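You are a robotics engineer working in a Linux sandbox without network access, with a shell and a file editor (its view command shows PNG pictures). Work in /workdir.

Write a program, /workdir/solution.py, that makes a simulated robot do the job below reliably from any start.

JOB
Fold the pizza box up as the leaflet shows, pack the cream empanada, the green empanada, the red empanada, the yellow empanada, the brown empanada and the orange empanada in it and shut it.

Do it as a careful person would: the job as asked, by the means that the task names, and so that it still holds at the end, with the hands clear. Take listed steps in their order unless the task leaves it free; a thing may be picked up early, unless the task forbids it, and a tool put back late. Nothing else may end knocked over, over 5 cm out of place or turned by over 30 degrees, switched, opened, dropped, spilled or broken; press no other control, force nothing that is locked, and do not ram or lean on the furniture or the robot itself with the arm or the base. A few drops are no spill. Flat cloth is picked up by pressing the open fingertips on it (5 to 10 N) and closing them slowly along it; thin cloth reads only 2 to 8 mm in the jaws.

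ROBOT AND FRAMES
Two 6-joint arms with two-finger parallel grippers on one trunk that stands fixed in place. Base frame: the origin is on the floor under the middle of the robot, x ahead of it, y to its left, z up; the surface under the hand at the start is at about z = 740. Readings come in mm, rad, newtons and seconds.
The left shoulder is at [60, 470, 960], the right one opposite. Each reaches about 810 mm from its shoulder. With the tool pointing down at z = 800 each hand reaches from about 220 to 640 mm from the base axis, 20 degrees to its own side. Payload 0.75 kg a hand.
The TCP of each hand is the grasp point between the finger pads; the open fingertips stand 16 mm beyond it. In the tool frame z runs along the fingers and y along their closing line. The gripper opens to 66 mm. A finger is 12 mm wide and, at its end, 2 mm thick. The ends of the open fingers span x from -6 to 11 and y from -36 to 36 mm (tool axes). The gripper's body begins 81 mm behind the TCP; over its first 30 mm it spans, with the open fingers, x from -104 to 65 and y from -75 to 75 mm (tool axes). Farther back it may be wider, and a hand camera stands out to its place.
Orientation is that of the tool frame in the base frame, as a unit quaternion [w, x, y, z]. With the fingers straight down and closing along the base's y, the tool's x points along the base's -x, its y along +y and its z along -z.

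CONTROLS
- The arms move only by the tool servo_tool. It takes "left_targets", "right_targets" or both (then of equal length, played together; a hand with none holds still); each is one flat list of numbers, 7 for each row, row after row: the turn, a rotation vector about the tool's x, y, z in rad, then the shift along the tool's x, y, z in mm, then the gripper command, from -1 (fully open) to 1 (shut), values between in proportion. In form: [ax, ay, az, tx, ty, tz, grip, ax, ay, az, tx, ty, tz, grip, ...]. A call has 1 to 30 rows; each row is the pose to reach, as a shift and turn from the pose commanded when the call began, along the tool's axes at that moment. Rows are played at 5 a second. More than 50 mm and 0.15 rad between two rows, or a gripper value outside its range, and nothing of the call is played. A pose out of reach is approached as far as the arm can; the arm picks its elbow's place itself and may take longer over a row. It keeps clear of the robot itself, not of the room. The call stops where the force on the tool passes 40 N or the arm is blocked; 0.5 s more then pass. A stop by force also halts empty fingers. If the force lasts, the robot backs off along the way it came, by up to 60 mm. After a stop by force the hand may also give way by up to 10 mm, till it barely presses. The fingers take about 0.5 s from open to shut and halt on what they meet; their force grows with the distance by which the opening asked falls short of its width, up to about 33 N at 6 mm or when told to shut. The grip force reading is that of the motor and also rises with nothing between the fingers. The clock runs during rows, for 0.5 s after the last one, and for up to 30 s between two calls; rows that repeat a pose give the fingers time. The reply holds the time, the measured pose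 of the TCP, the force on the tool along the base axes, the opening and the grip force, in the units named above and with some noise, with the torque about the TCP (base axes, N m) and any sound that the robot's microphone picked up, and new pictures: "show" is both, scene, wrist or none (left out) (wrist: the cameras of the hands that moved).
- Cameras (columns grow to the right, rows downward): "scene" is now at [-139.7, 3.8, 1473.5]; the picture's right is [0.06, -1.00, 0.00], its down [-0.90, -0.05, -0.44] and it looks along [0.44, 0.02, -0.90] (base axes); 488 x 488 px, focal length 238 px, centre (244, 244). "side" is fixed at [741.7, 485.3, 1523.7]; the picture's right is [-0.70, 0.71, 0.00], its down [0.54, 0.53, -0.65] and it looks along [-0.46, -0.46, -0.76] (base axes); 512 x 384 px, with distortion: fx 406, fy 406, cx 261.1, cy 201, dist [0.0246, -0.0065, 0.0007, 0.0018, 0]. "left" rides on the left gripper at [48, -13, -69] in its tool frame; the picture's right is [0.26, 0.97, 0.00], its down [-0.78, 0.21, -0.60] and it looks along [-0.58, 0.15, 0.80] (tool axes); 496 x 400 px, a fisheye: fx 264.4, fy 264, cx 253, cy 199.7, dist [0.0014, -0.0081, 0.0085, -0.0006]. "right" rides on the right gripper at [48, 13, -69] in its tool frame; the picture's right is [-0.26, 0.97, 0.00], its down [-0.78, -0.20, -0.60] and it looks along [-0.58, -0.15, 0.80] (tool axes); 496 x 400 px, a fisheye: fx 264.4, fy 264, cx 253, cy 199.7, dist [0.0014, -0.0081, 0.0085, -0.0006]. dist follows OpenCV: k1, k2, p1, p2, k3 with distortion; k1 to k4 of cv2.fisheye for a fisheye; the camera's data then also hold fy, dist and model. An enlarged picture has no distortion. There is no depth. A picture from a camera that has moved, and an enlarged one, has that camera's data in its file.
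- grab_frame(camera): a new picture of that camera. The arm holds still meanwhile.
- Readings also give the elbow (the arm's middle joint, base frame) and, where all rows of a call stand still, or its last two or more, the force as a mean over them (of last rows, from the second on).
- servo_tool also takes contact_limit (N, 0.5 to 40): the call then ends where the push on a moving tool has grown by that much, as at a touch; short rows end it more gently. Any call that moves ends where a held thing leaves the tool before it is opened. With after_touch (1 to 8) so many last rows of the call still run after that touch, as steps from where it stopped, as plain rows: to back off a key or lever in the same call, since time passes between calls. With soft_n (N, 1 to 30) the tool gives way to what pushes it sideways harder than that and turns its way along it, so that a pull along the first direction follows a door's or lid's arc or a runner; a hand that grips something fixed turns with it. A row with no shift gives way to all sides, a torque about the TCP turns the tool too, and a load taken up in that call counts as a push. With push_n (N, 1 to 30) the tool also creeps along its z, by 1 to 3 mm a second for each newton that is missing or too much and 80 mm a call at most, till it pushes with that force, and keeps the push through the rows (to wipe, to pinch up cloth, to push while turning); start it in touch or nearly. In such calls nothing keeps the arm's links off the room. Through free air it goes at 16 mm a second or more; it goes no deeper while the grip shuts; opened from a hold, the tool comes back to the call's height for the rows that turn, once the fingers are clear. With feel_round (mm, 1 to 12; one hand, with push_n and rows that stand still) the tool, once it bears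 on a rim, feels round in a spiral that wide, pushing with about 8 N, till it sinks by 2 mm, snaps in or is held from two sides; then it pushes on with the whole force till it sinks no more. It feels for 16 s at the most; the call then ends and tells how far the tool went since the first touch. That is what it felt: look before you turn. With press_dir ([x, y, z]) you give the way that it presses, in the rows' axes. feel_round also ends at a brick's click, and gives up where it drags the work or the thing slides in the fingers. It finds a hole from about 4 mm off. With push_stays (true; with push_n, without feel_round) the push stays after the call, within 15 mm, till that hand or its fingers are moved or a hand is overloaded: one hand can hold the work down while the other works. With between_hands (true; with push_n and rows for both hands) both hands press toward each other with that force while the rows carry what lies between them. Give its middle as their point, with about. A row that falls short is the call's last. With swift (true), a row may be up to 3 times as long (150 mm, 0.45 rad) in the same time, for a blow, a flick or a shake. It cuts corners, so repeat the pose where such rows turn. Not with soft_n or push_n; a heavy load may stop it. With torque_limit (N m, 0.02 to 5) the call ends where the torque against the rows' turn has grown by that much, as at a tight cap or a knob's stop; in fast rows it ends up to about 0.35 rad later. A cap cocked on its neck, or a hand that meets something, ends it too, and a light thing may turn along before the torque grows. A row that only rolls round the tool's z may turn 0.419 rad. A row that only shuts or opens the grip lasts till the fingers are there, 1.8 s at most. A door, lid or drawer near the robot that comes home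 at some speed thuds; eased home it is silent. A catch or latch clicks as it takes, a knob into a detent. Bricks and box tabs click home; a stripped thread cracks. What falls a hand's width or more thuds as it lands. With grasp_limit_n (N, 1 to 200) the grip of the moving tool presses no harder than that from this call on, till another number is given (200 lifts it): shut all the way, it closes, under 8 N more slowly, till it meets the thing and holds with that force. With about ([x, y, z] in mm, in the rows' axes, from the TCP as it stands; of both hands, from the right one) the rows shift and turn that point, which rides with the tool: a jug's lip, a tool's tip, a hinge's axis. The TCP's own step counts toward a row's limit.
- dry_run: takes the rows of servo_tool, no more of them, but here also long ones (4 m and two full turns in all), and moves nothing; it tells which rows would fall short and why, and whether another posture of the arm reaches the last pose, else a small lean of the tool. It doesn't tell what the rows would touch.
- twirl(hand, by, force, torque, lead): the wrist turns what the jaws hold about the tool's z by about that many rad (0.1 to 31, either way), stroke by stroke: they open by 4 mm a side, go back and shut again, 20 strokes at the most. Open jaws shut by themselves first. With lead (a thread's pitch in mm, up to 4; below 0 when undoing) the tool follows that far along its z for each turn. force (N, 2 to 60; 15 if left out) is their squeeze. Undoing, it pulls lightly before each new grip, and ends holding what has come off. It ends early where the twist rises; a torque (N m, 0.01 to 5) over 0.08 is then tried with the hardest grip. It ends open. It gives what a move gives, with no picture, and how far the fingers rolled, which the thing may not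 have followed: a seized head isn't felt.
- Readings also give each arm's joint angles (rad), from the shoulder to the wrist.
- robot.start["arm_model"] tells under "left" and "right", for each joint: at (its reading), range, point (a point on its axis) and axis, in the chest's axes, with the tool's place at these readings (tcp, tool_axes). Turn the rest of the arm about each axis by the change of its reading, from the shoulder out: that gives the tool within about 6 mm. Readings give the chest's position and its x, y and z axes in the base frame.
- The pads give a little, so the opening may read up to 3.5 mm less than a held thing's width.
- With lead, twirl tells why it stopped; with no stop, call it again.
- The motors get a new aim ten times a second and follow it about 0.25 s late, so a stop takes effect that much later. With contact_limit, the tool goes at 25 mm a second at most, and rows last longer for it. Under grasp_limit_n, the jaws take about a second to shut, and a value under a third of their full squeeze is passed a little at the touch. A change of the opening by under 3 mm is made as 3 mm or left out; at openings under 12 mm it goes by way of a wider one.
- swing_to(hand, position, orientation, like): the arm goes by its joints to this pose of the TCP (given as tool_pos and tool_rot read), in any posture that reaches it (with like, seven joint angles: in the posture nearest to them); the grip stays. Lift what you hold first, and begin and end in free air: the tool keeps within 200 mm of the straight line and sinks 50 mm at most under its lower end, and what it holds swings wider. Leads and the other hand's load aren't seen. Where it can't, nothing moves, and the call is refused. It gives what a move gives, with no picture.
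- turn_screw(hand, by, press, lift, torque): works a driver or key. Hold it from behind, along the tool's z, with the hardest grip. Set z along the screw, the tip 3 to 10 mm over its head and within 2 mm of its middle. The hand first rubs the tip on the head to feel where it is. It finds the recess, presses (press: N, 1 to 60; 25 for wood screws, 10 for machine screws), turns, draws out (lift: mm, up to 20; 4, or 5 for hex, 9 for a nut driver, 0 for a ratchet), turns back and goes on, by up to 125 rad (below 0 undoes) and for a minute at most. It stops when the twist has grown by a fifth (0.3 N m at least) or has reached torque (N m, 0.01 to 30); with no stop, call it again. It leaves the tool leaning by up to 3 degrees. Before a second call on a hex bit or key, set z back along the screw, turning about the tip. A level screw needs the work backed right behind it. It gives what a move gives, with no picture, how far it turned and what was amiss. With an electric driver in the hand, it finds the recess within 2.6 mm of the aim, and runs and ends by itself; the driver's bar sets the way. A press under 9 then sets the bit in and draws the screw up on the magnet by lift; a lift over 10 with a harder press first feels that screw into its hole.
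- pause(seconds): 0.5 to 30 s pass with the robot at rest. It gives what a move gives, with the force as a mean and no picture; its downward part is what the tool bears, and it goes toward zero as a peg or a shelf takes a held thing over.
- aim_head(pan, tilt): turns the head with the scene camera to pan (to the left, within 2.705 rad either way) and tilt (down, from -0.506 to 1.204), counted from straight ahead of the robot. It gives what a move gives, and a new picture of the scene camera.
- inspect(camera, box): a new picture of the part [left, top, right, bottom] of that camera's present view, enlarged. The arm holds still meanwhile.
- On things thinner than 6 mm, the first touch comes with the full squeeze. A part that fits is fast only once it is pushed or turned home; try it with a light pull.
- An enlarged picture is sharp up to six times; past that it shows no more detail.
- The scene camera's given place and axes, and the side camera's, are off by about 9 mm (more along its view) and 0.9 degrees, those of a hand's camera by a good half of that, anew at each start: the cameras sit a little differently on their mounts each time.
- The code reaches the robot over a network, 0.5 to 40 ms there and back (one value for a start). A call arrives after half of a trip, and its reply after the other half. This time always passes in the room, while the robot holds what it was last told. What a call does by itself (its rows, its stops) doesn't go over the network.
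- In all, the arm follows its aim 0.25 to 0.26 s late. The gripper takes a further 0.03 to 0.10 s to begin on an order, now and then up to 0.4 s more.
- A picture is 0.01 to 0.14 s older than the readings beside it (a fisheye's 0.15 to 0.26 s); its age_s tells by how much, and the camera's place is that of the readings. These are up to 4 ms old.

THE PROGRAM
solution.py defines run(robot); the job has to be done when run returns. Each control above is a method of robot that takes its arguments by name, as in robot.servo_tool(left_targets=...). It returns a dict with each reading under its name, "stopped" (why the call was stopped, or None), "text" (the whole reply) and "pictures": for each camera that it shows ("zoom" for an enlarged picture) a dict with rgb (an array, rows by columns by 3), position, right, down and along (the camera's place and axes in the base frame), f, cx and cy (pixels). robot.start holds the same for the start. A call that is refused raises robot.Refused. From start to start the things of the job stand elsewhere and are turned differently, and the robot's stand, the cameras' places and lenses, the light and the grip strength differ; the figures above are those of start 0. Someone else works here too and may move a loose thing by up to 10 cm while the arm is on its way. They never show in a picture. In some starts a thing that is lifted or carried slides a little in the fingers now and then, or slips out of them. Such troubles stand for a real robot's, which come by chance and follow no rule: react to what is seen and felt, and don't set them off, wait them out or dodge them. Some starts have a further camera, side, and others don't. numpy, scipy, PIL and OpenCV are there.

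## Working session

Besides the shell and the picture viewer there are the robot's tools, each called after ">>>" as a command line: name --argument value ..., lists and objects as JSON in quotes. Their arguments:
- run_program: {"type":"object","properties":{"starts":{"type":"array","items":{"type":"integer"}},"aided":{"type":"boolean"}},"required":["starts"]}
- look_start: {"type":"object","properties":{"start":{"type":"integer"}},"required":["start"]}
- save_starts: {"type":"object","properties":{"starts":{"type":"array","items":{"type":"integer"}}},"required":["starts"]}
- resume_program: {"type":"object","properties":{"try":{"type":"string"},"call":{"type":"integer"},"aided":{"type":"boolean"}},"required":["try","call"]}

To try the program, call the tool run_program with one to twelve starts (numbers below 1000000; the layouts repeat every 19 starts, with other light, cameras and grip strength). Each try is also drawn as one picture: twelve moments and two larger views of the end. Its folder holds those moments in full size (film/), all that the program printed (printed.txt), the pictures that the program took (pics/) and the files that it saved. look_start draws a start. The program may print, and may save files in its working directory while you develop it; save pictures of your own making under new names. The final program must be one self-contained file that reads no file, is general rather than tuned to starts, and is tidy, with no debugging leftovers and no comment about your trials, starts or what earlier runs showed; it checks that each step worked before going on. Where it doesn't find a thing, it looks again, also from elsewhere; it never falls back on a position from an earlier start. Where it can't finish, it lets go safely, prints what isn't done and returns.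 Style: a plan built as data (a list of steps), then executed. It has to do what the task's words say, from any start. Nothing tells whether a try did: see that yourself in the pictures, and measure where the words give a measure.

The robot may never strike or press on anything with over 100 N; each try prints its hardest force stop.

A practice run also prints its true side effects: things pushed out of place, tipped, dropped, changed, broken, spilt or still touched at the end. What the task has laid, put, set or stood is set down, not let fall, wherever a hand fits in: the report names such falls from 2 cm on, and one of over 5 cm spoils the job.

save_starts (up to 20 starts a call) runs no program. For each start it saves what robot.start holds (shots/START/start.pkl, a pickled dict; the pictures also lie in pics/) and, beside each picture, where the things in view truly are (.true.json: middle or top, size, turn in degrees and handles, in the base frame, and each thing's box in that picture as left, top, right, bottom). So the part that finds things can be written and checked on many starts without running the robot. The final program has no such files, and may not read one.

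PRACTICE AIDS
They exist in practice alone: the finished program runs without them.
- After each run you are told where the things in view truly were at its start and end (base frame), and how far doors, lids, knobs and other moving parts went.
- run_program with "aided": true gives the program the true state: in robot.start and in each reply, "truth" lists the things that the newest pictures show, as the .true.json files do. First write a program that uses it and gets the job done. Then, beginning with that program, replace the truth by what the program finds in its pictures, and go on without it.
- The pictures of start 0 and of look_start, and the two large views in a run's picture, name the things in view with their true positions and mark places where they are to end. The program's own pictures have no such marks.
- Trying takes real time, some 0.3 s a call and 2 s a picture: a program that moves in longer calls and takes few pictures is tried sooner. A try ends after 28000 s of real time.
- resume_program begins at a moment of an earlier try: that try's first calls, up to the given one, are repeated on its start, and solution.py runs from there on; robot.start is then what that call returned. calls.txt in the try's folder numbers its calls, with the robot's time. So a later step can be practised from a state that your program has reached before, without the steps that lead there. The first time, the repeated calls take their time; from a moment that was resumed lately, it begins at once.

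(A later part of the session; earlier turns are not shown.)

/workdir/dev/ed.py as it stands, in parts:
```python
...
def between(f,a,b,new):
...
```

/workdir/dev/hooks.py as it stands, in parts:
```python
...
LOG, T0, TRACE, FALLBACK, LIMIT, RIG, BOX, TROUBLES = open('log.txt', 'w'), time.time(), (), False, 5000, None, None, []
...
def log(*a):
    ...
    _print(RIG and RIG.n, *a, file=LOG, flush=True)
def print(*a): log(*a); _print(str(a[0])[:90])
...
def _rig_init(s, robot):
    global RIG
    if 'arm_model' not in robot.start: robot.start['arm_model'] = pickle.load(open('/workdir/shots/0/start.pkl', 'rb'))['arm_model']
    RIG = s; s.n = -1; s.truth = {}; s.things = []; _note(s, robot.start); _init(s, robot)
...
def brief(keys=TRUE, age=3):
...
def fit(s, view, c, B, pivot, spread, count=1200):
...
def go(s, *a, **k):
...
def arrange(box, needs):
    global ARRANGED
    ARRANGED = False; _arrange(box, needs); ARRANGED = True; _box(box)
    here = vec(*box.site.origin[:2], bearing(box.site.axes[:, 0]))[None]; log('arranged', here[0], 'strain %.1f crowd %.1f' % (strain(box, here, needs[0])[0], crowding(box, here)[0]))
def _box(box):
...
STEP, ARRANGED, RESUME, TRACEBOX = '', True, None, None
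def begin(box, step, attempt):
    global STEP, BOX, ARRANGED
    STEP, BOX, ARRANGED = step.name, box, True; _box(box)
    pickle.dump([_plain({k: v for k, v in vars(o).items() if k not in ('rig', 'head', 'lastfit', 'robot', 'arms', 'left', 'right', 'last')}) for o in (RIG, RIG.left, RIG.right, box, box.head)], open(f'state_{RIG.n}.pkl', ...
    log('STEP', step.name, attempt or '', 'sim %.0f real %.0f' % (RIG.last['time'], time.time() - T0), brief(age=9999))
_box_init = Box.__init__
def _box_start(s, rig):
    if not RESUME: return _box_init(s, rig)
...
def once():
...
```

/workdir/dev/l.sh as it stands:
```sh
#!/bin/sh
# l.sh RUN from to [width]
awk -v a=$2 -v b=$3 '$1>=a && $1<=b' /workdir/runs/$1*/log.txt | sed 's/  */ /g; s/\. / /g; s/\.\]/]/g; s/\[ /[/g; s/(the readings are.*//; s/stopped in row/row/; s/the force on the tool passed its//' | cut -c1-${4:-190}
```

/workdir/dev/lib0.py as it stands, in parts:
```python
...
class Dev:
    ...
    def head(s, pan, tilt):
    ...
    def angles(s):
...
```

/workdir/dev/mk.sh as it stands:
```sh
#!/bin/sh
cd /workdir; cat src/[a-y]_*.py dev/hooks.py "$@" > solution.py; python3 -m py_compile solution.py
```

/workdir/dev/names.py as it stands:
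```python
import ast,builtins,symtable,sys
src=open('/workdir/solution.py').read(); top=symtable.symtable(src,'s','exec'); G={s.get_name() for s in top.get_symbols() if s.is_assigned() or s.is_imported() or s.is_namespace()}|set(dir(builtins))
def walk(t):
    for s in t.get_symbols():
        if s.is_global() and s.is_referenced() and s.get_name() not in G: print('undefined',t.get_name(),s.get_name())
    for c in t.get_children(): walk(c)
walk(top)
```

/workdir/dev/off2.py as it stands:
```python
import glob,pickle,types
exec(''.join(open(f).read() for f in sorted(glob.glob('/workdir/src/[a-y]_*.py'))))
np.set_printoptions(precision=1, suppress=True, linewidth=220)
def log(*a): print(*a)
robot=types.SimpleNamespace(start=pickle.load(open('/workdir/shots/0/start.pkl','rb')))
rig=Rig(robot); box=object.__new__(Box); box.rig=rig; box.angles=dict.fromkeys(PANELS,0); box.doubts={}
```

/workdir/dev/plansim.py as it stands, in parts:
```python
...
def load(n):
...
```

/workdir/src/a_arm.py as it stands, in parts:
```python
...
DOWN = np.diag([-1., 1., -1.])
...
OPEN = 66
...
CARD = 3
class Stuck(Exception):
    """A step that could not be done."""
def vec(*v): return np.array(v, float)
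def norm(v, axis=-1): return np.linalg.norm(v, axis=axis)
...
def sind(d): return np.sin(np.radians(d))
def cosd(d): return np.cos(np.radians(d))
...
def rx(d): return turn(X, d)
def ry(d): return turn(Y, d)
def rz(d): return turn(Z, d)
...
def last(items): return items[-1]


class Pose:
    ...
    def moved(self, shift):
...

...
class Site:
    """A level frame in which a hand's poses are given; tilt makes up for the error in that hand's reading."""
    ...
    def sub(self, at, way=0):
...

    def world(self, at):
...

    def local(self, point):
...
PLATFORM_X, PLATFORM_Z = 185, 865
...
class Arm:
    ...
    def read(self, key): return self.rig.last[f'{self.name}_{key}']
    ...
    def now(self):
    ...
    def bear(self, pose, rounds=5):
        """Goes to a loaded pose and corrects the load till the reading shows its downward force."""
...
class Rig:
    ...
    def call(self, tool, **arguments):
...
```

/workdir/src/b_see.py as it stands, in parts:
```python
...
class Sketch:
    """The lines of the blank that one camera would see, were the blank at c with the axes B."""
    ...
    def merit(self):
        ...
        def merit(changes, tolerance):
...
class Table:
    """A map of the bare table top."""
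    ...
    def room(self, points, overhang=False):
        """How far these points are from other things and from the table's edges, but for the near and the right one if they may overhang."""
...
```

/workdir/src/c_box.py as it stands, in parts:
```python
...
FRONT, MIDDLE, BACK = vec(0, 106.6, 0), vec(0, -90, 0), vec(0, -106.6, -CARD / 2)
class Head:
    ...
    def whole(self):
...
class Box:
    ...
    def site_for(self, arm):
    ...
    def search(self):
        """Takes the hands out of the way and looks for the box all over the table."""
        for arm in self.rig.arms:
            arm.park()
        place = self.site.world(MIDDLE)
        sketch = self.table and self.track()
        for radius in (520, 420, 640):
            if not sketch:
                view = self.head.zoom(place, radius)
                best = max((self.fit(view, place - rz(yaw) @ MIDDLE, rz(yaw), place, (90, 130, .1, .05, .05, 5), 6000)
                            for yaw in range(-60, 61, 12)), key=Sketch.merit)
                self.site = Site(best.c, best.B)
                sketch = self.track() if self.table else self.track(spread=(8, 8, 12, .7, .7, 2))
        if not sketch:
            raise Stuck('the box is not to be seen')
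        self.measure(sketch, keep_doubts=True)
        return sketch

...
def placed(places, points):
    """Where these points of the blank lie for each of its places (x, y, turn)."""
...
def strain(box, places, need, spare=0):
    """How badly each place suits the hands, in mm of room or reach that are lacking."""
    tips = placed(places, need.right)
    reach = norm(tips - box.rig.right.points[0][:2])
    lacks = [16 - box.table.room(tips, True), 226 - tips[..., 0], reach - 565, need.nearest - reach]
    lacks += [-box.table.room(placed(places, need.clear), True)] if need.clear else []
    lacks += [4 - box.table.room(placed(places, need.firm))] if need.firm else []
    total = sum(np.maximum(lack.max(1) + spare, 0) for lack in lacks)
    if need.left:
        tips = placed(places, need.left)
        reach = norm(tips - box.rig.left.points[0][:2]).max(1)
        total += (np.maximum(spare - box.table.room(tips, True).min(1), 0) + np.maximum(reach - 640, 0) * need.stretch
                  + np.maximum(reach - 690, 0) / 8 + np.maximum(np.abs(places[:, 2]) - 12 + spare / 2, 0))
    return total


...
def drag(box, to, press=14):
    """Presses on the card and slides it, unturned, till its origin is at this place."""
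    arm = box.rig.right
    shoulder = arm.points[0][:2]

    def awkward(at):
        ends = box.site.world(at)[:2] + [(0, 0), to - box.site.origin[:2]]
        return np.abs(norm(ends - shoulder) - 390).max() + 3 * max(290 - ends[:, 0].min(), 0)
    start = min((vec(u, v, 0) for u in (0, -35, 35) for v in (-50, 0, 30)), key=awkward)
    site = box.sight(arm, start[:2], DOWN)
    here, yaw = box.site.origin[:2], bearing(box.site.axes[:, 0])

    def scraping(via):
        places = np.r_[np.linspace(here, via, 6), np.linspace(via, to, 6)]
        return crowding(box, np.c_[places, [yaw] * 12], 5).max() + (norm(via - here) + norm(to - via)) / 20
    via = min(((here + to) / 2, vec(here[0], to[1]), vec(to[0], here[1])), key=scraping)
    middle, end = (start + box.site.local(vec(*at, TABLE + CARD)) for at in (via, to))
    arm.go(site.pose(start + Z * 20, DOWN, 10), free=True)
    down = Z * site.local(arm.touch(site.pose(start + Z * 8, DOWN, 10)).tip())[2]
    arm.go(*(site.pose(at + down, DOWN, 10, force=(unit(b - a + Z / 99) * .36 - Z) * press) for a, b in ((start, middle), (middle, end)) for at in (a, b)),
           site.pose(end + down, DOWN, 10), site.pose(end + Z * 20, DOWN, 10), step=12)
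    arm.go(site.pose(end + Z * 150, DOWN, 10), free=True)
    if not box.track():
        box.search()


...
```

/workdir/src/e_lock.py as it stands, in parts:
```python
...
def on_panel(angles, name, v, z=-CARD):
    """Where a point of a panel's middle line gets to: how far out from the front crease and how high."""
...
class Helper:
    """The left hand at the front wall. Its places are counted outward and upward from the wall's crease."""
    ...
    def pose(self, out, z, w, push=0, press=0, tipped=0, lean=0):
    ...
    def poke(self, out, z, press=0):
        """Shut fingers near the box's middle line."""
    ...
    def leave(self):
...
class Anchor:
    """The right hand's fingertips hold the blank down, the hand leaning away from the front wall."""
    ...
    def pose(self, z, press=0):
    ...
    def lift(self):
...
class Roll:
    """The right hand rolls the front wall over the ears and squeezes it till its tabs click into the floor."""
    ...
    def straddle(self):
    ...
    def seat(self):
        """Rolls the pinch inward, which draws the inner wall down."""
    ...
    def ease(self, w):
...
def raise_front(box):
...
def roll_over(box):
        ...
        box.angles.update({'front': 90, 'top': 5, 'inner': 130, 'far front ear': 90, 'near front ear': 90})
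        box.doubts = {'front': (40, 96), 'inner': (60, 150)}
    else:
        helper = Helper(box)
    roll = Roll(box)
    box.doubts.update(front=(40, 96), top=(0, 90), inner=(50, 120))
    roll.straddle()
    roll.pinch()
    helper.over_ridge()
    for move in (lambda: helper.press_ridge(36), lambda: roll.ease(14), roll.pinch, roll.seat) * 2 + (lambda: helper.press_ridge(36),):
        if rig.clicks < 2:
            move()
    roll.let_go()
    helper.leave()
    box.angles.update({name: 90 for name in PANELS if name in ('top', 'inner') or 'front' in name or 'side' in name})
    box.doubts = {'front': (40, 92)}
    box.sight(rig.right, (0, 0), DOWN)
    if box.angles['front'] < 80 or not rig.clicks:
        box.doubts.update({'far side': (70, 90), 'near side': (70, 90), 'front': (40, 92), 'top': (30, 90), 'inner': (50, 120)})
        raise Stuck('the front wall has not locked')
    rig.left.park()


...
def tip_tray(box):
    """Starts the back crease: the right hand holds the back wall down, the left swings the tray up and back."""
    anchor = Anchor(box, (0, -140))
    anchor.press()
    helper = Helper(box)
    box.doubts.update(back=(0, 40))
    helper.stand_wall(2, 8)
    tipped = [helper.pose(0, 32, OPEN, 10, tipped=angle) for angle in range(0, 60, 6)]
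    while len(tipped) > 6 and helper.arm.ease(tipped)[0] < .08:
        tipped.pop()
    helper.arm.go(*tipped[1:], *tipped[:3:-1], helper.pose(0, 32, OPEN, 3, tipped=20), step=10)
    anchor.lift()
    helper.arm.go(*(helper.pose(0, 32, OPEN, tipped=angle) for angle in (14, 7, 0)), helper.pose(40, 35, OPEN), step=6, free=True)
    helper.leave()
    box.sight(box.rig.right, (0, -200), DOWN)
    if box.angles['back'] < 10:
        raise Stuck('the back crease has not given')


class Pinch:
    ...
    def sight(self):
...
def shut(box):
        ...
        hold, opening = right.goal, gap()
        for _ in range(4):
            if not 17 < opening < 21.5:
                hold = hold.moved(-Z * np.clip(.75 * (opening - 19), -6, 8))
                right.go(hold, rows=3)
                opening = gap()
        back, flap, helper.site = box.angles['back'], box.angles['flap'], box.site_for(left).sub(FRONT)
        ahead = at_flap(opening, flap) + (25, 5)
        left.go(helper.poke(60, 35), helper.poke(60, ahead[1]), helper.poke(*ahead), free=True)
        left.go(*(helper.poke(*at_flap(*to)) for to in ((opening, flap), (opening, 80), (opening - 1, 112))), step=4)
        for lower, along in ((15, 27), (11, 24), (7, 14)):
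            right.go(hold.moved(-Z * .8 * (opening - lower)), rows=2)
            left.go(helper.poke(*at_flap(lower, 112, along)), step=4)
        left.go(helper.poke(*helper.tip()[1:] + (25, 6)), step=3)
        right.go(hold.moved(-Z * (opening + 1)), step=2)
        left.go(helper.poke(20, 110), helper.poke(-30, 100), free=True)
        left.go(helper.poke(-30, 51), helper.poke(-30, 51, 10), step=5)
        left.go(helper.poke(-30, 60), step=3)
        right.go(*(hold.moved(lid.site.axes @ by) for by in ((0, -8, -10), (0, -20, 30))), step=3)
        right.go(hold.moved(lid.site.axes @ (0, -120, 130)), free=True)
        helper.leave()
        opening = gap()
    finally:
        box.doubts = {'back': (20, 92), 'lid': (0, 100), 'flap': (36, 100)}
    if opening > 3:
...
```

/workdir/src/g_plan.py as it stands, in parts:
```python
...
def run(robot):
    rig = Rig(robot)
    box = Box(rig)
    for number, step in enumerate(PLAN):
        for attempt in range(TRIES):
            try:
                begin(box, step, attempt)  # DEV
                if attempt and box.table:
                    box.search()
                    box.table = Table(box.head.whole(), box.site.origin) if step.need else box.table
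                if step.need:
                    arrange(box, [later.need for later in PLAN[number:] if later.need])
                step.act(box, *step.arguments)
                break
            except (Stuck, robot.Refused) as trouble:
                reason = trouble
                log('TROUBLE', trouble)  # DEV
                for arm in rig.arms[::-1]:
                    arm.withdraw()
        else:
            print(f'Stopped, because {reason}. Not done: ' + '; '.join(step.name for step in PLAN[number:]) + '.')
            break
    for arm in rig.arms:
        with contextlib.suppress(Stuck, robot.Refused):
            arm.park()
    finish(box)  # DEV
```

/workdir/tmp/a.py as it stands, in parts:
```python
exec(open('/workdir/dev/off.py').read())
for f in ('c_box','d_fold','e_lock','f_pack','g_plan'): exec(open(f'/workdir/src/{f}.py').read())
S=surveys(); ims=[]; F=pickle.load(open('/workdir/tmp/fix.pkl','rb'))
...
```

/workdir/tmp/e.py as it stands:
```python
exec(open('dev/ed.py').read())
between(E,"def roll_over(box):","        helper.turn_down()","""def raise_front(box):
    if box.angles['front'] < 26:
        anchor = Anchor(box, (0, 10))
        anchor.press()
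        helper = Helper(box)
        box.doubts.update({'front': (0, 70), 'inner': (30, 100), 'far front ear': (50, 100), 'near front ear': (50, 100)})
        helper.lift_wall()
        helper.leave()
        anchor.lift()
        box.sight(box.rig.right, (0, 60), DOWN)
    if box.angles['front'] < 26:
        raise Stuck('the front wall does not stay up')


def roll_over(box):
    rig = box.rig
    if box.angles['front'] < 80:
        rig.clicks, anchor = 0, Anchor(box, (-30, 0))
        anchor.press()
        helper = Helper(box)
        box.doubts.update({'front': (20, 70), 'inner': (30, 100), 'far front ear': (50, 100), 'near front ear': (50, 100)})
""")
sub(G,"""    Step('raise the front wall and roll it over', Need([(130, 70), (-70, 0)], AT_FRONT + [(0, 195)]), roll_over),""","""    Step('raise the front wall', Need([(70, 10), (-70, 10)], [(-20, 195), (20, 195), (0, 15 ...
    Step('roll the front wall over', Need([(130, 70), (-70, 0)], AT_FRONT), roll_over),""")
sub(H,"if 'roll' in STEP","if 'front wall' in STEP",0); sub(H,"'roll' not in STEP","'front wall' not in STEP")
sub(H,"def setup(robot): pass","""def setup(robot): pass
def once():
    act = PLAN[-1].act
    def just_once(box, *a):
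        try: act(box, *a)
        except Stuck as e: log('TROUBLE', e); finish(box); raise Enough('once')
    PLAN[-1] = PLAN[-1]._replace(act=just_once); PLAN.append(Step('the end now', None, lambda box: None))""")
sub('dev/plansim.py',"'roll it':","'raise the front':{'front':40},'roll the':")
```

```bash
cd /workdir && cat dev/k.sh; sh dev/k.sh 123_start24 795 900 | cut -c1-190 | head -70; sed -n 1,135p old/src5/e_lock.py
```

```text
#!/bin/sh
# k.sh RUN from to : compact trace
sh /workdir/dev/l.sh $1 $2 $3 170 | grep -v -E "track|look [a-z]* 0\...? \[|> press r|> bear r" | sed 's/ t0//; s/front=/f/; s/top=/t/; s/inner=/i/; s/ ffe=/ e/; s/ nfe=/,/; s/ fs=/ s/; s/ ns=/,/; s/ > / /'
795 arranged [329.7 -200.5 4.9] strain 0.0 crowd 13.4
818 stand_wall l [-44 70 21] w66 g0 F[-0 2 3] [338 -199 4] f25 t2 i70 e70',76 s83,79 
820 stand_wall l [-43 2 30] w66 g0 F[0 9 1] [338 -199 4] f83 t2 i69 e88,88 s83',78 
822 turn_down l [-43 9 24] w53 g21 F[-8 18 17] [338 -200 4] f65 i102 e84,83 s83',78 
824 turn_down l [-43 7 20] w54 g23 F[-6 12 25] [338 -200 4] f67 i103 e87,84 s83',79 
826 lift r [-28 -107 12] w6 g0 F[2 1 -3] [337 -202 2] f65 i103 e86,84 s80,80 
828 lift r [-26 -107 101] w6 g0 F[0 -0 -2] [337 -202 2] f65 i104 e85,84 s80,80 
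832 measure front 62/64 inner 104/105
834 straddle r [62 -36 31] w57 g1 F[-0 1 7] [316 -207 -6 t23] f54 t6 i107 e83,83 s84,84 
836 pinch r [63 -12 29] w33 g20 F[-9 -6 21] [316 -209 -6 t24] f50 t7 i108 e82,82 s84,84 
838 ! left hand out of reach, approached as far as the arm can: row 9 (row 9: joint 6 at its end (1 is at the shoulder); short by 6.0 mm and 0.035 rad)
839 over_ridge l [-48 -12 68] w0 g16 F[-2 2 2] [336 -194 5 t58] f58 t7 i101 e82,84 s81,83 STOP
840 ! left hand out of reach, approached as far as the arm can: row 5 (row 5: joint 6 at its end (1 is at the shoulder); short by 7.0 mm and 0.017 rad)
841 over_ridge l [-45 -14 67] w0 g17 F[-2 2 2] [336 -192 5 t59] f59 t7 i101 e82,84 s81,83 STOP
842 ! left hand out of reach, approached as far as the arm can: row 6 (row 6: joint 6 at its end (1 is at the shoulder); short by 13.0 mm and 0.017 rad)
843 bear l [-49 -8 43] w0 g16 F[0 -1 7] [336 -191 5 t60] f60 t7 i100 e83,84 s81,83 STOP
845 ease r [63 -5 17] w17 g7 F[-1 1 4] [336 -190 5 t60] f60 t6 i101 e83,84 s81,83 
847 pinch r [62 -8 11] w2 g23 F[-5 -5 2] [329 -263 0 t1] i90 e30,76 s79,83 
850 seat r [63 -4 11] w2 g23 F[-4 -3 7] [331 -259 0] i93 e30,76 s79,83 
851 ! left hand out of reach, approached as far as the arm can: row 5 (row 5: joint 6 at its end (1 is at the shoulder); short by 11.0 mm and 0.017 rad)
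852 bear l [-47 -8 45] w0 g16 F[-0 1 12] [331 -259 0] i93 e30,76 s79,83 STOP
854 ease r [63 -16 5] w15 g0 F[-2 -3 2] [331 -259 0] i93 e32,76 s79,83 
856 pinch r [63 -9 11] w2 g24 F[-4 -5 1] [327 -262 -2] i90 e29,76 s79,83 
859 seat r [63 -6 11] w2 g23 F[-4 -2 6] [325 -258 -2] i95 e30,76 s79,83 
860 ! left hand out of reach, approached as far as the arm can: row 6 (row 6: joint 6 at its end (1 is at the shoulder); short by 8.0 mm and 0.0 rad)
861 bear l [-48 -8 44] w0 g16 F[-0 2 15] [325 -258 -2] i95 e29,76 s79,83 STOP
863 ease r [62 -19 6] w17 g0 F[-4 -2 0] [325 -258 -2] i95 e33,76 s79,83 
865 ease r [60 -34 -0] w34 g0 F[2 4 3] [325 -258 -2] i95 e43,76 s79,83 
867 let_go r [60 -76 124] w66 g0 F[0 1 -2] [324 -259 -2] i95 e50,76 s79,83 
868 ! left hand out of reach, approached as far as the arm can: row 3 (row 3: joint 6 at its end (1 is at the shoulder); short by 25.0 mm and 0.017 rad)
869 leave l [-53 30 46] w0 g17 F[1 -4 -3] [320 -251 -1] f4 i60 e50,76 s79,83 STOP
874 measure front 41/4 BAD
874 TROUBLE the front wall has not locked
875 END sim 1199 real 1018 [320 -251 -1] s79,83 f4 i60 e50,76 fbe=70' nbe=74
875 ENOUGH once


# ---------------------------------------------------------------- rolling the front wall over

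def on_panel(angles, name, v, z=-CARD):
    """Where a point of a panel's middle line gets to: how far out from the front crease and how high."""
    R, t = panel_frames(angles)[name]
    return (R @ vec(0, v, z) + t - FRONT)[1:]


class Helper:
    """The left hand at the front wall. Its places are counted outward and upward from the wall's crease."""

    def __init__(self, box):
        self.box, self.arm = box, box.rig.left
        self.site = box.site_for(self.arm).sub(FRONT)
        for self.lean in range(36, 60, 4):
            if self.arm.ease([self.pose(-14, z, 0) for z in (25, 70)])[0] > .15:
                break
        self.site = box.sight(self.arm, (-40, 160), rx(-self.lean - 8) @ DOWN, high=140).sub(FRONT)

    def pose(self, out, z, w, push=0, press=0, tipped=0, lean=0):
        Q, hinge, R = rx(tipped), BACK - FRONT, ry(-20) @ rx(-max(lean, self.lean + tipped / 2)) @ DOWN
        return self.site.pose(hinge + Q @ (vec(-45, out, z) - hinge), R, w, 1, Q @ vec(0, -push, -press))

    def poke(self, out, z, press=0):
        """Shut fingers near the box's middle line."""
        return self.site.pose((-10, out, z), rx(-max(self.lean + 4, 45)) @ DOWN, 0, force=(0, 0, -press))

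    def tip(self):
        return self.site.local(self.arm.now().tip(1))

    def stand_wall(self, out, push):
        self.arm.go(self.pose(70, 90, OPEN), self.pose(62, 28, OPEN), free=True)
        self.arm.go(self.pose(45, 26, OPEN), self.pose(out, 30, OPEN, push), step=5)

    def hold(self):
        """Pushes the wall nearly upright with the lower finger, then bears on its turned-over part with the upper."""
        upper = on_panel({**self.box.angles, 'front': 80, 'inner': self.box.angles['inner'] + 10}, 'inner', 196)
        across = 10 - upper[0]
        out, w, z = 15, across / cosd(self.lean), max(upper[1] - across * sind(self.lean) / cosd(self.lean), 12)
        self.stand_wall(out, 5)
        for press in (0, 4, 7, 7):
            out += np.clip(5 + self.tip()[2] / 5 - self.tip()[1], -4, 6)
            self.arm.go(self.pose(out, z, w, 5 - press / 2, press), step=4, jaw_step=5, rows=2)

    def back_wall(self):
        """Lifts the upper finger and leaves the lower one behind the wall."""
        _, out, z = self.tip()
        self.arm.go(self.pose(out, z, OPEN, 2), rows=3)

    def over_ridge(self):
        self.arm.go(self.pose(30, 40, OPEN), self.pose(30, 80, 40), self.pose(-15, 62, 0, lean=46), free=True)
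        self.arm.go(self.pose(-15, 46, 0, 1, 6, lean=46), step=5)

    def press_ridge(self, force):
        return self.arm.bear(self.pose(-15, min(self.tip()[2], 52), 0, force / 8, force, lean=46))

    def back_up(self):
        self.arm.go(self.poke(40, 90), self.poke(30, 30), self.poke(3, 30), free=True)

    def leave(self):
        now = self.arm.now()
        self.arm.go(*(Pose(now.p + self.site.axes @ by, now.R, now.w) for by in ((0, 4, 6), (0, 50, 35), (-20, 110, 120))), free=True)


class Anchor:
    """The right hand's fingertips hold the blank down, the hand leaning away from the front wall."""

    def __init__(self, box, at):
        self.arm, self.at = box.rig.right, at
        self.site = box.sight(self.arm, at, DOWN)

    def pose(self, z, press=0):
        return self.site.pose((*self.at, z), rx(20) @ DOWN, 6, -1, (0, 0, -press))

    def press(self):
        self.arm.go(self.pose(80), self.pose(20), free=True)
        self.arm.bear(self.arm.touch(self.pose(8, 25)))

    def lift(self):
        self.arm.go(self.pose(0), self.pose(12), step=3)
        self.arm.go(self.pose(100), free=True)


class Roll:
    """The right hand rolls the front wall over the ears and squeezes it till its tabs click into the floor."""

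    def __init__(self, box):
        self.rig, self.arm = box.rig, box.rig.right
        self.site = box.sight(self.arm, (60, -20), DOWN, high=130).sub(FRONT)

    def pose(self, out, z, w, press=0, pull=0, lean=0, jaw=None):
        return self.site.pose((62, out, z), rx(lean) @ DOWN, w, -1, (0, pull, -press), jaw=jaw)

    def tip(self):
        return self.site.local(self.arm.now().tip(-1))

    def free_ears(self):
        """Lifts the inner wall off the ears, so that they spring back against the front wall."""
        self.arm.go(self.pose(-40, 75, 46), self.pose(-75, 90, OPEN, lean=42), self.pose(-70, 27, OPEN, lean=42), free=True)
        self.arm.go(*(self.pose(*at, OPEN, lean=42) for at in ((-36, 27), (-30, 50), (-22, 72), (-70, 85))), step=6, free=True)

    def turn_down(self, helper):
        arm = self.arm
        arm.go(self.pose(-70, 100, 46), self.pose(-30, 84, 46), free=True)
        arm.go(self.pose(-32, 52, 46, 8, 3), step=4)
        helper.back_wall()
        for press, pull in ((14, 5), (20, 7), (27, 10), (27, 3), (27, 12), (27, 0), (27, 12), (27, 5)):
            z = min(self.tip()[2], 60)
            if z < 40:
                return True
            arm.go(self.pose(3 - np.sqrt(35 ** 2 - (55 - z) ** 2), z - 2, 44, press, pull), rows=4)
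        return self.tip()[2] < 40

    def straddle(self):
        self.arm.go(self.pose(-30, 84, 46), self.pose(-30, 25, 46), step=15, free=True)

    def pinch(self):
        self.arm.go(*(self.pose(3 - max(jaw, 9), 17, max(jaw, 9), jaw=jaw) for jaw in (32, 22, 12, 0)), rows=3)
        self.rig.call('pause', seconds=1.5)

    def seat(self):
        """Rolls the pinch inward, which draws the inner wall down."""
        _, out, z = self.tip()
        self.arm.go(*(self.pose(out, z - lean / 3, 9, lean=lean, jaw=0) for lean in (6, 12, 3)), rows=3)

    def ease(self, w):
        _, out, z = self.site.local(self.arm.now().tip())
        self.arm.go(self.pose(out - w / 2 - 1, z, w), rows=4)

    def let_go(self):
        self.ease(16)
        self.ease(34)
        self.arm.go(self.pose(self.tip()[1], 70, 34), self.pose(-70, 130, OPEN), free=True)
```

```bash
cd /workdir && sed -n 1,30p dev/plansim.py; cat > dev/w1.py <<'EOF'
import pickle, sys, types
src = ''.join(open(f'src/{f}.py').read() for f in ('a_arm','b_see','c_box','d_fold','e_lock'))
exec(src)
np.set_printoptions(precision=2, suppress=True, linewidth=200)
start = pickle.load(open('shots/0/start.pkl','rb'))
rig = Rig(types.SimpleNamespace(start=start))
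L = rig.left
print(L.limits.T, L.length, L.hand)
for (x, y) in ((338,-160),(338,-200),(338,-240),(380,-280),(380,-320)):
    site = Site(vec(x,y,743), rz(0)).sub(FRONT)
    print('box', x, y, 'reach %.0f' % norm(site.world((-45,0,0))[:2]-L.points[0][:2]))
    for side in (10,-5,-20,-35,-45):
        print('  side', side, *['%d:%5.2f' % (lean, L.ease([site.pose((-45,o,z), ry(side) @ rx(-lean) @ DOWN, w, 1) for o,z,w in ((70,14,66),(0,40,66),(0,10,35),(-15,62,0))])[0]) for lean in range(20,66,5)])
EOF
python3 dev/w1.py
```

```text
exec(open('/workdir/dev/off2.py').read())
import sys
src=open('/workdir/dev/hooks.py').read(); exec(src[src.index('def _back'):src.index('STEP, ARRANGED, RESUME')])
def load(n):
    for run in sorted(glob.glob('/workdir/runs/1[1-9]*_start*'))[::-1]:
        if int(run.split('start')[-1])%19!=n: continue
        fs=sorted(glob.glob(run+'/state_*.pkl'),key=lambda f:int(f.split('_')[-1][:-4]))
        if not fs or not fs[0].endswith('_2.pkl'): continue
        for f in fs[:3]:
            st=_back(pickle.load(open(f,'rb'))[3])
            if st.get('table'): return st
def drag(box,to): box.site=Site(vec(*to,743),box.site.axes); OUT.append('d')
def swivel(box,wall,yaw): box.site=Site(box.site.origin,rz(yaw)); OUT.append('s')
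AFTER={'raise the far side':{'far side':85},'raise the near side':{'near side':85},'crease the inner':{'inner':70},'raise the front':{'front':40},'roll the':{'front':90,'top':90,'inner':90,'far side':90,'near side':90},'bend the back':{'back':14},'far wing':{'far wing':90},'near wing':{'near wing':90},'the flap':{'flap':55},'raise the back':{'back':33,'lid':10}}
for e in ('near front','near back','far front','far back'): AFTER['turn the '+e]={e+' ear':75}
for n in range(19):
    st=load(n)
    if not st: print(n,'none'); continue
    vars(box).update(st); box.angles=dict.fromkeys(PANELS,0); T=box.table
    P=grid(np.arange(0,1000,5),np.arange(-1200,700,5),0); part=(T.maps[0]>0)|(P[...,0]<T.NEAR_STRIP)|(P[...,1]<T.RIGHT_STRIP)
    T.maps[1]=5*(distance_transform_edt(part)-distance_transform_edt(~part))
    cov=-T.room(np.array([box.site.world((u,207,0)) for u in range(-96,97,12)]),True).min()
    line='%2d '%n; moves=0
    if cov>0: box.site=box.site.sub((0,-cov-35,0))
    for i,s in enumerate(PLAN):
        if s.need:
            OUT=[]
            try: arrange(box,[l.need for l in PLAN[i:] if l.need])
            except Stuck: OUT.append('STUCK')
            here=vec(*box.site.origin[:2],bearing(box.site.axes[:,0]))[None]; a,b=strain(box,here,s.need._replace(stretch=0))[0],crowding(box,here)[0]; moves+=len(OUT)
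[[-3.05 -1.82  0.03 -3.05 -1.83 -3.05]
 [ 3.05  1.22  3.11  3.05  2.2   3.05]] 605.8354736694805 199.74068188528838
box 338 -160 reach 573
  side 10 20: 0.30 25: 0.35 30: 0.38 35: 0.40 40: 0.42 45: 0.43 50: 0.42 55: 0.41 60: 0.40 65: 0.37
  side -5 20: 0.40 25: 0.43 30: 0.35 35: 0.29 40: 0.29 45: 0.31 50: 0.35 55: 0.44 60: 0.44 65: 0.40
  side -20 20: 0.39 25: 0.25 30: 0.11 35: 0.03 40:-0.51 45: 0.11 50: 0.25 55: 0.39 60: 0.42 65: 0.41
  side -35 20: 0.42 25: 0.39 30: 0.18 35:-0.21 40:-0.17 45: 0.12 50: 0.39 55: 0.45 60: 0.08 65: 0.19
  side -45 20: 0.38 25: 0.32 30: 0.08 35:-0.15 40:-0.17 45: 0.11 50: 0.12 55: 0.42 60: 0.40 65: 0.04
box 338 -200 reach 610
  side 10 20: 0.13 25: 0.22 30: 0.27 35: 0.30 40: 0.33 45: 0.34 50: 0.35 55: 0.34 60: 0.33 65: 0.31
  side -5 20: 0.27 25: 0.32 30: 0.36 35: 0.29 40: 0.29 45: 0.29 50: 0.32 55: 0.38 60: 0.37 65: 0.35
  side -20 20: 0.32 25: 0.34 30: 0.20 35:-9.00 40: 0.04 45: 0.05 50: 0.16 55: 0.29 60: 0.39 65: 0.36
  side -35 20: 0.31 25: 0.35 30: 0.34 35: 0.06 40:-0.36 45: 0.01 50: 0.01 55: 0.39 60: 0.37 65: 0.16
  side -45 20: 0.28 25: 0.32 30: 0.28 35: 0.02 40:-0.23 45:-0.08 50: 0.20 55: 0.03 60: 0.35 65: 0.32
box 338 -240 reach 647
  side 10 20:-9.00 25:-9.00 30: 0.10 35: 0.17 40: 0.21 45: 0.24 50: 0.25 55: 0.26 60: 0.25 65: 0.24
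  side -5 20:-0.00 25: 0.15 30: 0.23 35: 0.21 40: 0.16 45: 0.30 50: 0.30 55: 0.31 60: 0.30 65: 0.27
  side -20 20: 0.15 25: 0.23 30: 0.28 35: 0.16 40:-0.22 45: 0.04 50: 0.08 55: 0.20 60: 0.31 65: 0.29
  side -35 20: 0.18 25: 0.23 30: 0.27 35: 0.30 40:-0.08 45:-0.47 50: 0.11 55:-0.09 60: 0.30 65: 0.28
  side -45 20: 0.15 25: 0.20 30: 0.24 35: 0.23 40:-0.05 45:-0.31 50: 0.03 55: 0.10 60:-0.06 65: 0.26
box 380 -280 reach 700
  side 10 20:-9.00 25:-9.00 30:-9.00 35:-9.00 40:-9.00 45:-0.04 50: 0.03 55: 0.06 60: 0.07 65: 0.07
  side -5 20:-9.00 25:-9.00 30:-9.00 35:-9.00 40: 0.07 45: 0.11 50: 0.13 55: 0.14 60: 0.14 65: 0.13
  side -20 20:-9.00 25:-9.00 30:-0.02 35: 0.10 40:-0.09 45:-0.23 50:-0.54 55: 0.18 60: 0.18 65: 0.16
  side -35 20:-9.00 25:-0.07 30: 0.08 35: 0.13 40: 0.16 45:-0.32 50:-0.61 55: 0.13 60: 0.18 65: 0.16
  side -45 20:-9.00 25:-0.03 30: 0.06 35: 0.11 40: 0.14 45:-0.17 50:-0.27 55: 0.04 60: 0.16 65: 0.15
box 380 -320 reach 737
  side 10 20:-9.00 25:-9.00 30:-9.00 35:-9.00 40:-9.00 45:-9.00 50:-9.00 55:-9.00 60:-0.11 65:-0.09
  side -5 20:-9.00 25:-9.00 30:-9.00 35:-9.00 40:-9.00 45:-9.00 50:-0.06 55:-0.02 60:-0.00 65:-0.00
  side -20 20:-9.00 25:-9.00 30:-9.00 35:-9.00 40:-9.00 45:-0.01 50:-0.42 55:-0.49 60: 0.05 65: 0.04
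  side -35 20:-9.00 25:-9.00 30:-9.00 35:-9.00 40:-0.02 45: 0.03 50:-0.58 55:-1.00 60: 0.06 65: 0.05
  side -45 20:-9.00 25:-9.00 30:-9.00 35:-0.14 40:-0.02 45: 0.02 50:-0.28 55:-0.23 60:-0.09 65: 0.04
```

```bash
cd /workdir && sed -n '/^class Table/,$p' src/b_see.py; cat src/f_pack.py; cat dev/ed.py; cat dev/s.py
```

```text
class Table:
    """A map of the bare table top."""

    CORNER, CELL, NEAR_STRIP, RIGHT_STRIP = vec(0, -1200), 5, 290, -620

    def __init__(self, view, known):
        places = grid(np.arange(0, 1000, self.CELL), np.arange(-1200, 700, self.CELL), TABLE)
        tones, on_card = view.sample(blurred(view.tones, .7) + 9, places), norm(places - known) < 90
        light, red, yellow = np.moveaxis(tones - np.median(tones[on_card], 0), -1, 0)
        wood = (light > -.3) & (np.abs(red - .3 * yellow + .04) < .1) & (np.abs(yellow) < .2)
        parts = cv2.connectedComponents(cv2.morphologyEx(cv2.medianBlur(wood.astype(np.uint8), 5), cv2.MORPH_OPEN, disc(21)))[1]
        bare = (cv2.dilate((parts == np.bincount(parts[on_card]).argmax()).astype(np.uint8), disc(5)) > 0) & (wood | (parts > 0))
        self.maps = [self.CELL * (distance_transform_edt(part) - distance_transform_edt(~part))
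                     for part in (bare, bare | (places[..., 0] < self.NEAR_STRIP) | (places[..., 1] < self.RIGHT_STRIP))]

    def room(self, points, overhang=False):
        """How far these points are from other things and from the table's edges, but for the near and the right one if they may overhang."""
        return map_coordinates(self.maps[overhang], np.moveaxis((points[..., :2] - self.CORNER) / self.CELL, -1, 0), order=1, mode='nearest')


# ---------------------------------------------------------------- packing

SLOTS = dict(zip(COLOURS, [vec(u, v, 0) for u, v in ((51, -44), (-51, -44), (0, -44), (51, 40), (0, 40), (-51, 40))]))
HAND_OVER = SLOTS['orange']
SOFT_GRIP, CARRY = 5, 70
# the hand's lean along the empanada, its cant across it and its skew, the plainest first
HOLDS = sorted(itertools.product((0, 10, 20, 30, 42), (0, 7, -7), (0, 14, -14)), key=lambda hold: np.abs(hold) @ (1, 1.5, .9))


def find_all(box):
    whole = box.head.whole()
    middle = np.median([spot(whole, name, vec(470, 100), 250)[1] for name in COLOURS], 0)
    view = box.head.zoom(middle, 220)
    return {name: spot(view, name, middle, 150)[1] for name in COLOURS}


def free_blank(box):
    """If the sheet lies on the blank's end, the left hand holds it between the empanadas while the right one draws the blank out."""
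    def covered():
        return -box.table.room(np.array([box.site.world((u, 207, 0)) for u in range(-96, 97, 12)]), True).min()
    arm, depth = box.rig.left, covered()
    if depth > 0:
        empanadas = np.array(list(find_all(box).values()))
        places = empanadas.mean(0) + grid(*[np.arange(-44, 45, 4)] * 2, 0).reshape(-1, 3)
        place = max(places, key=lambda at: min(norm(empanadas - at).min(), 44) + box.site.local(at)[1] / 10)
        R = rx(-12) @ DOWN
        arm.travel(ROOM.pose(place + Z * 110, R, 0))
        arm.go(ROOM.pose(place + Z * 25, R, 0), free=True)
        arm.bear(arm.touch(ROOM.pose(place + Z * 6, R, 0, force=-5 * Z), 35))
        drag(box, box.site.world((0, -depth - 35, 0))[:2], 30)
        arm.go(ROOM.pose(place + Z * 110, R, 0), free=True)
        box.search()
        box.table = Table(box.head.whole(), box.site.origin)
        if covered() > 0:
            raise Stuck('the sheet still lies on the blank')


def find(box, colour):
    """Where an empanada lies and the way of its straight edge, as the scene camera shows it."""
    for arm in box.rig.arms:
        arm.park()
    box.empanadas = box.empanadas or find_all(box)
    near = box.empanadas[colour]
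    for within, least in ((24, .28), (130, .33), (300, .33)):
        score, place, way = spot(box.head.zoom(near, max(within + 60, 200)), colour, near, within)
        log('find', colour, within, '%.2f' % score, place, way, nearest(place))  # DEV
        if score > least:
            box.empanadas[colour] = place
            return place, way
    raise Stuck(f'the {colour} empanada is not to be seen')


def plan_carry(box, place, way, slot, turned=90):
    """The hand, its posture and its turns at the empanada and at the slot that make the easiest carry; None if there is none."""
    for least, (lean, cant, skew) in itertools.product((.14, .06), HOLDS):
        choices = []
        for arm, flip, flop in itertools.product(box.rig.arms, (0, 180), (0, 180)):
            at_slot = rz(turned + flop) @ rx(cant) @ ry(-min(lean, 30)) @ DOWN
            start = ROOM.pose(place, rz(way + flip + skew) @ rx(cant) @ ry(-lean) @ DOWN, OPEN)
            end = box.site.pose(slot, at_slot, OPEN)
            if start.clears_platform() and end.clears_platform():
                ease, posture = arm.ease([start, *(start.blend(end, t).moved(Z * CARRY) for t in (0, .33, .67, 1)), end])
                choices.append((min(ease, .4 - norm(logr(start.R.T @ end.R)) / 50), arm, posture, start.R, at_slot, slot))
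        if choices and max(map(first, choices)) > least:
            return max(choices, key=first)[1:]
    return None


def plan_relay(box, place, way):
    """A carry to the free place on the sheet that is nearest to the right arm, and turned for that arm's longest reach."""
    shoulder = box.site.local(box.rig.right.points[0])
    slot = min((box.site.local(at) * (1, 1, 0) + Z for at in [place, *box.vacant]), key=lambda at: norm(at - shoulder))
    return plan_carry(box, place, way, slot, bearing(slot - shoulder))


def carry(box, colour, way, arm, posture, at_pick, in_box, slot):
    place, site = box.empanadas[colour], Site(arm.error[:3], tilt=expr(arm.error[3:]))
    arm.travel(site.pose(place + Z * 110, at_pick, OPEN), posture)
    site.tilt = expr(arm.likely_error()[3:])
    arm.go(site.pose(place + Z * 50, at_pick, OPEN), free=True)
    view, tip = arm.view(), arm.now().tip()
    view.R, view.p = site.tilt.T @ view.R, site.local(tip + (view.p - tip) @ site.tilt)
    score, place, seen = spot(view, colour, place, 26)
    log('near', colour, arm.name, '%.2f' % score, place, seen, nearest(place), 'lean %.0f' % np.degrees(np.arccos(-at_pick[2, 2])), slot)  # DEV
    if score < .28 or abs(sind(seen - way)) > .4:
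        raise Stuck(f'the {colour} empanada is not where it was')
    R = rz(wrap(2 * (seen - way)) / 4) @ at_pick
    arm.go(site.pose(place + Z * 22, R, 62), site.pose(place + Z * 4, R, 62), step=12, free=True)
    rest = arm.touch(site.pose(place, R, 62), 15).moved(Z * 3)
    grasp = Pose(rest.p, rest.R, 36, jaw=0)
    arm.go(rest, rows=2)
    arm.go(grasp, grasp, rows=5, jaw_step=OPEN, grasp_limit_n=SOFT_GRIP)
    log('   grasp', site.local(arm.now().tip()), 'w%.1f g%.1f' % (arm.now().w, arm.grip()))  # DEV
    site = box.site_for(arm)
    if (arm.now().w < 20 or arm.go(grasp.moved(Z * CARRY), step=14, slips=0)
            or arm.go(site.pose(slot + Z * CARRY, in_box, 36, jaw=0), step=24, free=True, slips=0) or arm.now().w < 20):
        raise Stuck(f'the {colour} empanada has slipped')
    if not box.look(arm, (8, 8, 3, 1, 1, 1), .4) and box.track(spread=(50, 50, .5, .2, .2, 6)):
        arm.go(box.site_for(arm).pose(slot + Z * CARRY, in_box, 36, jaw=0), step=24, free=True)
        box.look(arm, (8, 8, 3, 1, 1, 1), .4)
    site = box.site_for(arm)
    arm.go(*(site.pose(slot + Z * z, in_box, 36, jaw=0) for z in (CARRY - 15, 25)), step=14, free=True)
    arm.go(site.pose(slot + Z * 5, in_box, 36, jaw=0), step=7)
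    log('   set', site.local(arm.now().tip()), 'w%.1f g%.1f' % (arm.now().w, arm.grip()), arm.force())  # DEV
    w = arm.now().w + 11
    box.empanadas[colour] = box.site.world(slot + Z * 7)
    arm.go(*(site.pose(slot + Z * z, in_box, w) for z in (5, 30, 110)), rows=3, free=True)


def pack(box, colour):
    """Carries an empanada to its slot, by way of the last slot where no one hand reaches both it and its own."""
    for _ in range(4):
        place, way = find(box, colour)
        box.search()
        if norm((box.site.local(place) - SLOTS[colour])[:2]) < 16:
            return
        plan = plan_carry(box, place, way, SLOTS[colour]) or plan_carry(box, place, way, HAND_OVER) or plan_relay(box, place, way)
        if not plan:
            raise Stuck(f'the {colour} empanada is out of reach')
        carry(box, colour, way, *plan)
        box.vacant += [place] * bool(box.site.local(place)[1] > FRONT[1])
    raise Stuck(f'the {colour} empanada does not stay in its place')
def sub(f,a,b,n=1):
    f='/workdir/'+f; s=open(f).read(); assert s.count(a)>=1,(f,a); open(f,'w').write(s.replace(a,b) if n==0 else s.replace(a,b,n))
def between(f,a,b,new):
    f='/workdir/'+f; s=open(f).read(); i=s.index(a); j=s.index(b,i) if b else len(s); open(f,'w').write(s[:i]+new+s[j:])
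A,B,C,D,E,F,G,H='src/a_arm.py','src/b_see.py','src/c_box.py','src/d_fold.py','src/e_lock.py','src/f_pack.py','src/g_plan.py','dev/hooks.py'
#!/usr/bin/env python3
"""s.py RUN : one line per step"""
import sys,glob,re
for d in sorted(glob.glob('/workdir/runs/%s*'%sys.argv[1])):
    out=''
    for l in open(d+'/log.txt'):
        m=re.match(r'(\d+) STEP (.*?) (\d?) sim (\d+)',l)
        if m: out+=' | %s%s@%s'%(''.join(w[0] for w in m[2].split() if w!='the'),m[3],m[1]); continue
        m=re.match(r'\d+ ([a-z ]+?) (c |flatten|land|w\d).*=> (-?\d+)',l)
        if m: out+=' %s%s'%({'c ':'s','flatten':'f','land':''}.get(m[2],'b'),m[3])
        elif 'TROUBLE' in l: out+=' T<%s>'%l.split('TROUBLE')[1].strip()[4:26]
        elif 'passed its limit' in l: out+='!'
        elif 'out of reach' in l: out+='R'
        elif 'BAD' in l: out+='?'
        elif 'WEAK' in l: out+='w'
        elif ' END ' in l or 'ENOUGH' in l or 'Error' in l: out+=' '+l.strip()[:60]
    print(d.split('/')[-1],out)
```

```bash
cd /workdir && cp -r src old/src6 && cat > /tmp/p.py <<'EOF'
exec(open('dev/ed.py').read())
between(E,'class Helper:','    def leave(self):','''class Helper:
    """The left hand at a place along the front wall. Its places are counted outward and upward from the wall's crease."""

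    def __init__(self, box, along=-10):
        self.box, self.arm, self.along = box, box.rig.left, along
        self.site, choices = box.site_for(self.arm).sub(FRONT), []
        for self.lean in range(46, 60, 3):
            choices.append((min(self.arm.ease([self.pose(-14, z, 0) for z in (25, 70)])[0], .15) - self.lean / 400, self.lean))
        _, self.lean = max(choices)
        self.site = box.sight(self.arm, (along, 160), rx(-self.lean) @ DOWN, high=140).sub(FRONT)

    def pose(self, out, z, w=0, push=0, press=0, tipped=0):
        Q, hinge, R = rx(tipped), BACK - FRONT, rx(-max(self.lean, 36 + tipped / 2)) @ DOWN
        return self.site.pose(hinge + Q @ (vec(self.along, out, z) - hinge), R, w, 1, Q @ vec(0, -push, -press))

    def tip(self):
        return self.site.local(self.arm.now().tip(1))

    def lift_wall(self):
        """Slides the lower fingertip up to the fold under the inner wall and carries that fold up."""
        def at_fold(angle, radius, push=0, lift=0):
            Q, R = rx(angle), rx(-min(self.lean, 42 + angle / 3)) @ DOWN
            return self.site.pose(Q @ (self.along, radius, -CARD), R, OPEN, 1, Q @ (0, -push, lift))
        self.arm.go(at_fold(0, 90).moved(Z * 110), at_fold(0, 115).moved(Z * 45), at_fold(0, 80).moved(Z * 9), free=True)
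        self.arm.go(at_fold(0, 72), at_fold(0, 54, 12), step=5)
        self.arm.go(*(at_fold(angle, 54, 14, lift) for angle, lift in ((3, 4), (10, 7), (20, 7), (32, 5))), step=4)
        self.arm.go(*(at_fold(angle, 54, 10, 5) for angle in (45, 60, 75, 88)), step=6)
        self.arm.go(at_fold(75, 62), at_fold(55, 70), at_fold(40, 110), step=10, free=True)

    def stand_wall(self, z, push):
        self.arm.go(self.pose(85, 70, OPEN), self.pose(72, 14, OPEN), free=True)
        self.arm.go(self.pose(42, 16, OPEN), self.pose(25, z - 6, OPEN, push / 2), self.pose(0, z, OPEN, push), step=5)

    def hold(self):
        """The upper fingertip bears on the inner wall, which keeps the front wall up and the floor down."""
        w, gap = FORK / cosd(self.lean), FORK * sind(self.lean) / cosd(self.lean)
        self.stand_wall(40, 11)
        self.arm.go(self.pose(0, 62 - gap, w, 10), jaw_step=5)
        self.arm.go(self.pose(1, 45 - gap, w, 6, 14), step=3)

    def over_ridge(self):
        self.arm.go(self.pose(6, 20, 56), self.pose(30, 40, 56), self.pose(30, 75, 30), self.pose(-15, 62), free=True)
        self.arm.go(self.pose(-15, 46, 0, 1, 6), step=5)

    def press_ridge(self, force):
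        return self.arm.bear(self.pose(-15, min(self.tip()[2], 52), 0, force / 8, force))

    def back_up(self):
        self.arm.go(self.pose(40, 90), self.pose(30, 30), self.pose(3, 30), free=True)

''')
sub(E,'def on_panel(','FORK = 25\n\n\ndef on_panel(')
sub(E,'helper.poke(-30, 51, 10)','helper.pose(-30, 51, press=10)')
sub(E,'helper.poke(','helper.pose(',0)
sub(E,"return self.site.pose((62, out, z), rx(lean) @ DOWN, w, -1, (0, pull, -press), jaw=jaw)","return self.site.pose((64, out, z), rx(lean) @ ry(8) @ DOWN, w, -1, (0, pull, -press), jaw=jaw)")
between(E,'    def straddle(self):','    def seat(self):','''    def straddle(self):
        """Comes down with one finger behind the front wall, while the other turns the inner wall down."""
        self.arm.go(self.pose(-26, 90, 48), self.pose(-26, 56, 48), step=15, free=True)
        self.arm.go(self.pose(-26, 42, 46, 8), step=4)
        for press in (12, 16, 20, 24, 27, 27, 27):
            if self.tip()[2] > 25:
                self.arm.go(self.pose(-28, self.tip()[2] - 4, 32 if self.tip()[2] < 47 else 46, press), rows=3)
        if self.tip()[2] > 36:
            raise Stuck('the inner wall does not go down')

    def pinch(self):
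        self.arm.go(*(self.pose(3 - max(jaw, 9), 17, max(jaw, 9), jaw=jaw) for jaw in (26, 19, 12, 0)), rows=3)
        self.rig.call('pause', seconds=1.5)
        if not 5 < self.arm.now().w < 18:
            raise Stuck('the fingers have missed the front wall')

''')
between(E,'def raise_front(box):','    helper.over_ridge()','''def raise_front(box):
    if box.angles['front'] < 20:
        anchor = Anchor(box, (0, 10))
        anchor.press()
        helper = Helper(box, 0)
        box.doubts.update({'front': (0, 70), 'inner': (50, 90), 'far front ear': (50, 100), 'near front ear': (50, 100)})
        helper.lift_wall()
        helper.leave()
        anchor.lift()
        box.sight(box.rig.right, (0, 60), DOWN)
    if box.angles['front'] < 20:
        raise Stuck('the front wall does not stay up')


def roll_over(box):
    rig = box.rig
    if box.angles['front'] < 80:
        rig.clicks, anchor = 0, Anchor(box, (-50, 0))
        anchor.press()
        helper = Helper(box, -62)
        box.doubts.update({'front': (20, 70), 'inner': (50, 100), 'far front ear': (50, 100), 'near front ear': (50, 100)})
        helper.hold()
        anchor.lift()
        box.angles.update({'front': 90, 'top': 5, 'inner': 115, 'far front ear': 90, 'near front ear': 90})
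        box.doubts = {'front': (40, 96), 'inner': (60, 140)}
    else:
        helper = Helper(box, -62)
    roll = Roll(box)
    box.doubts.update(front=(0, 96), top=(0, 90), inner=(50, 120))
    if box.angles['front'] < 76:
        raise Stuck('the front wall has fallen back')
    roll.straddle()
    roll.pinch()
''')
sub(E,"'front': (40, 92), 'top': (30, 90)","'front': (0, 92), 'top': (0, 90)")
sub(E,"anchor = Anchor(box, (0, -140))","anchor = Anchor(box, (-10, -140))")
sub(E,"helper.stand_wall(2, 8)","helper.stand_wall(30, 8)")
sub(G,"                    box.table = Table(box.head.whole(), box.site.origin) if step.need else box.table\n","")
sub(C,"""        reach = norm(tips - box.rig.left.points[0][:2]).max(1)
        total += (np.maximum(spare - box.table.room(tips, True).min(1), 0) + np.maximum(reach - 640, 0) * need.stretch
                  + np.maximum(reach - 690, 0) / 8 + np.maximum(np.abs(places[:, 2]) - 12 + spare / 2, 0))""","""        reach = norm(placed(places, need.left + vec(0, 160)) - box.rig.left.points[0][:2]).max(1)
        total += (np.maximum(spare - box.table.room(tips, True).min(1), 0) + np.maximum(reach - 500, 0) * need.stretch
                  + np.maximum(reach - 545, 0) / 6 + np.maximum(np.abs(places[:, 2]) - 12 + spare / 2, 0))""")
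sub(C,"""    arm.go(site.pose(end + Z * 150, DOWN, 10), free=True)
""","""    arm.go(site.pose(end + Z * 150, DOWN, 10), free=True)
    box.site = box.site.sub(end - start)
""")
sub(C,"""                best = max((self.fit(view, place - rz(yaw) @ MIDDLE, rz(yaw), place, (90, 130, .1, .05, .05, 5), 6000)
                            for yaw in range(-60, 61, 12)), key=Sketch.merit)
""","""                best = max((self.fit(view, place - rz(yaw) @ MIDDLE, rz(yaw), place, (90, 130, .1, .05, .05, 5), 6000)
                            for yaw in range(-turned, turned + 1, 12)), key=lambda fit: (fit.c[0] > PLATFORM_X, fit.merit()))
""")
sub(C,"for radius in (520, 420, 640):","for radius, turned in ((520, 60), (420, 60), (640, 120)):")
sub(H,"""; log('arranged',""","""; _dump(box); log('arranged',""")
sub(H,"""    STEP, BOX, ARRANGED = step.name, box, True; _box(box)
    pickle""","""    STEP, BOX, ARRANGED = step.name, box, True; _box(box); _dump(box)
    log('STEP', step.name, attempt or '', 'sim %.0f real %.0f' % (RIG.last['time'], time.time() - T0), brief(age=9999))
def _dump(box):
    pickle""")
sub(H,""" 'wb'))
    log('STEP', step.name, attempt or '', 'sim %.0f real %.0f' % (RIG.last['time'], time.time() - T0), brief(age=9999))
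_box_init""",""" 'wb'))
_box_init""")
EOF
python3 /tmp/p.py && cat > dev/x1.py <<'EOF'
RESUME=('123_start24',574); FALLBACK=True; TRACE=('front wall',)
def setup(robot): between('raise the front','roll the'); once()
EOF
sh dev/mk.sh dev/x1.py; python3 dev/names.py
```

```text
(no output)
```

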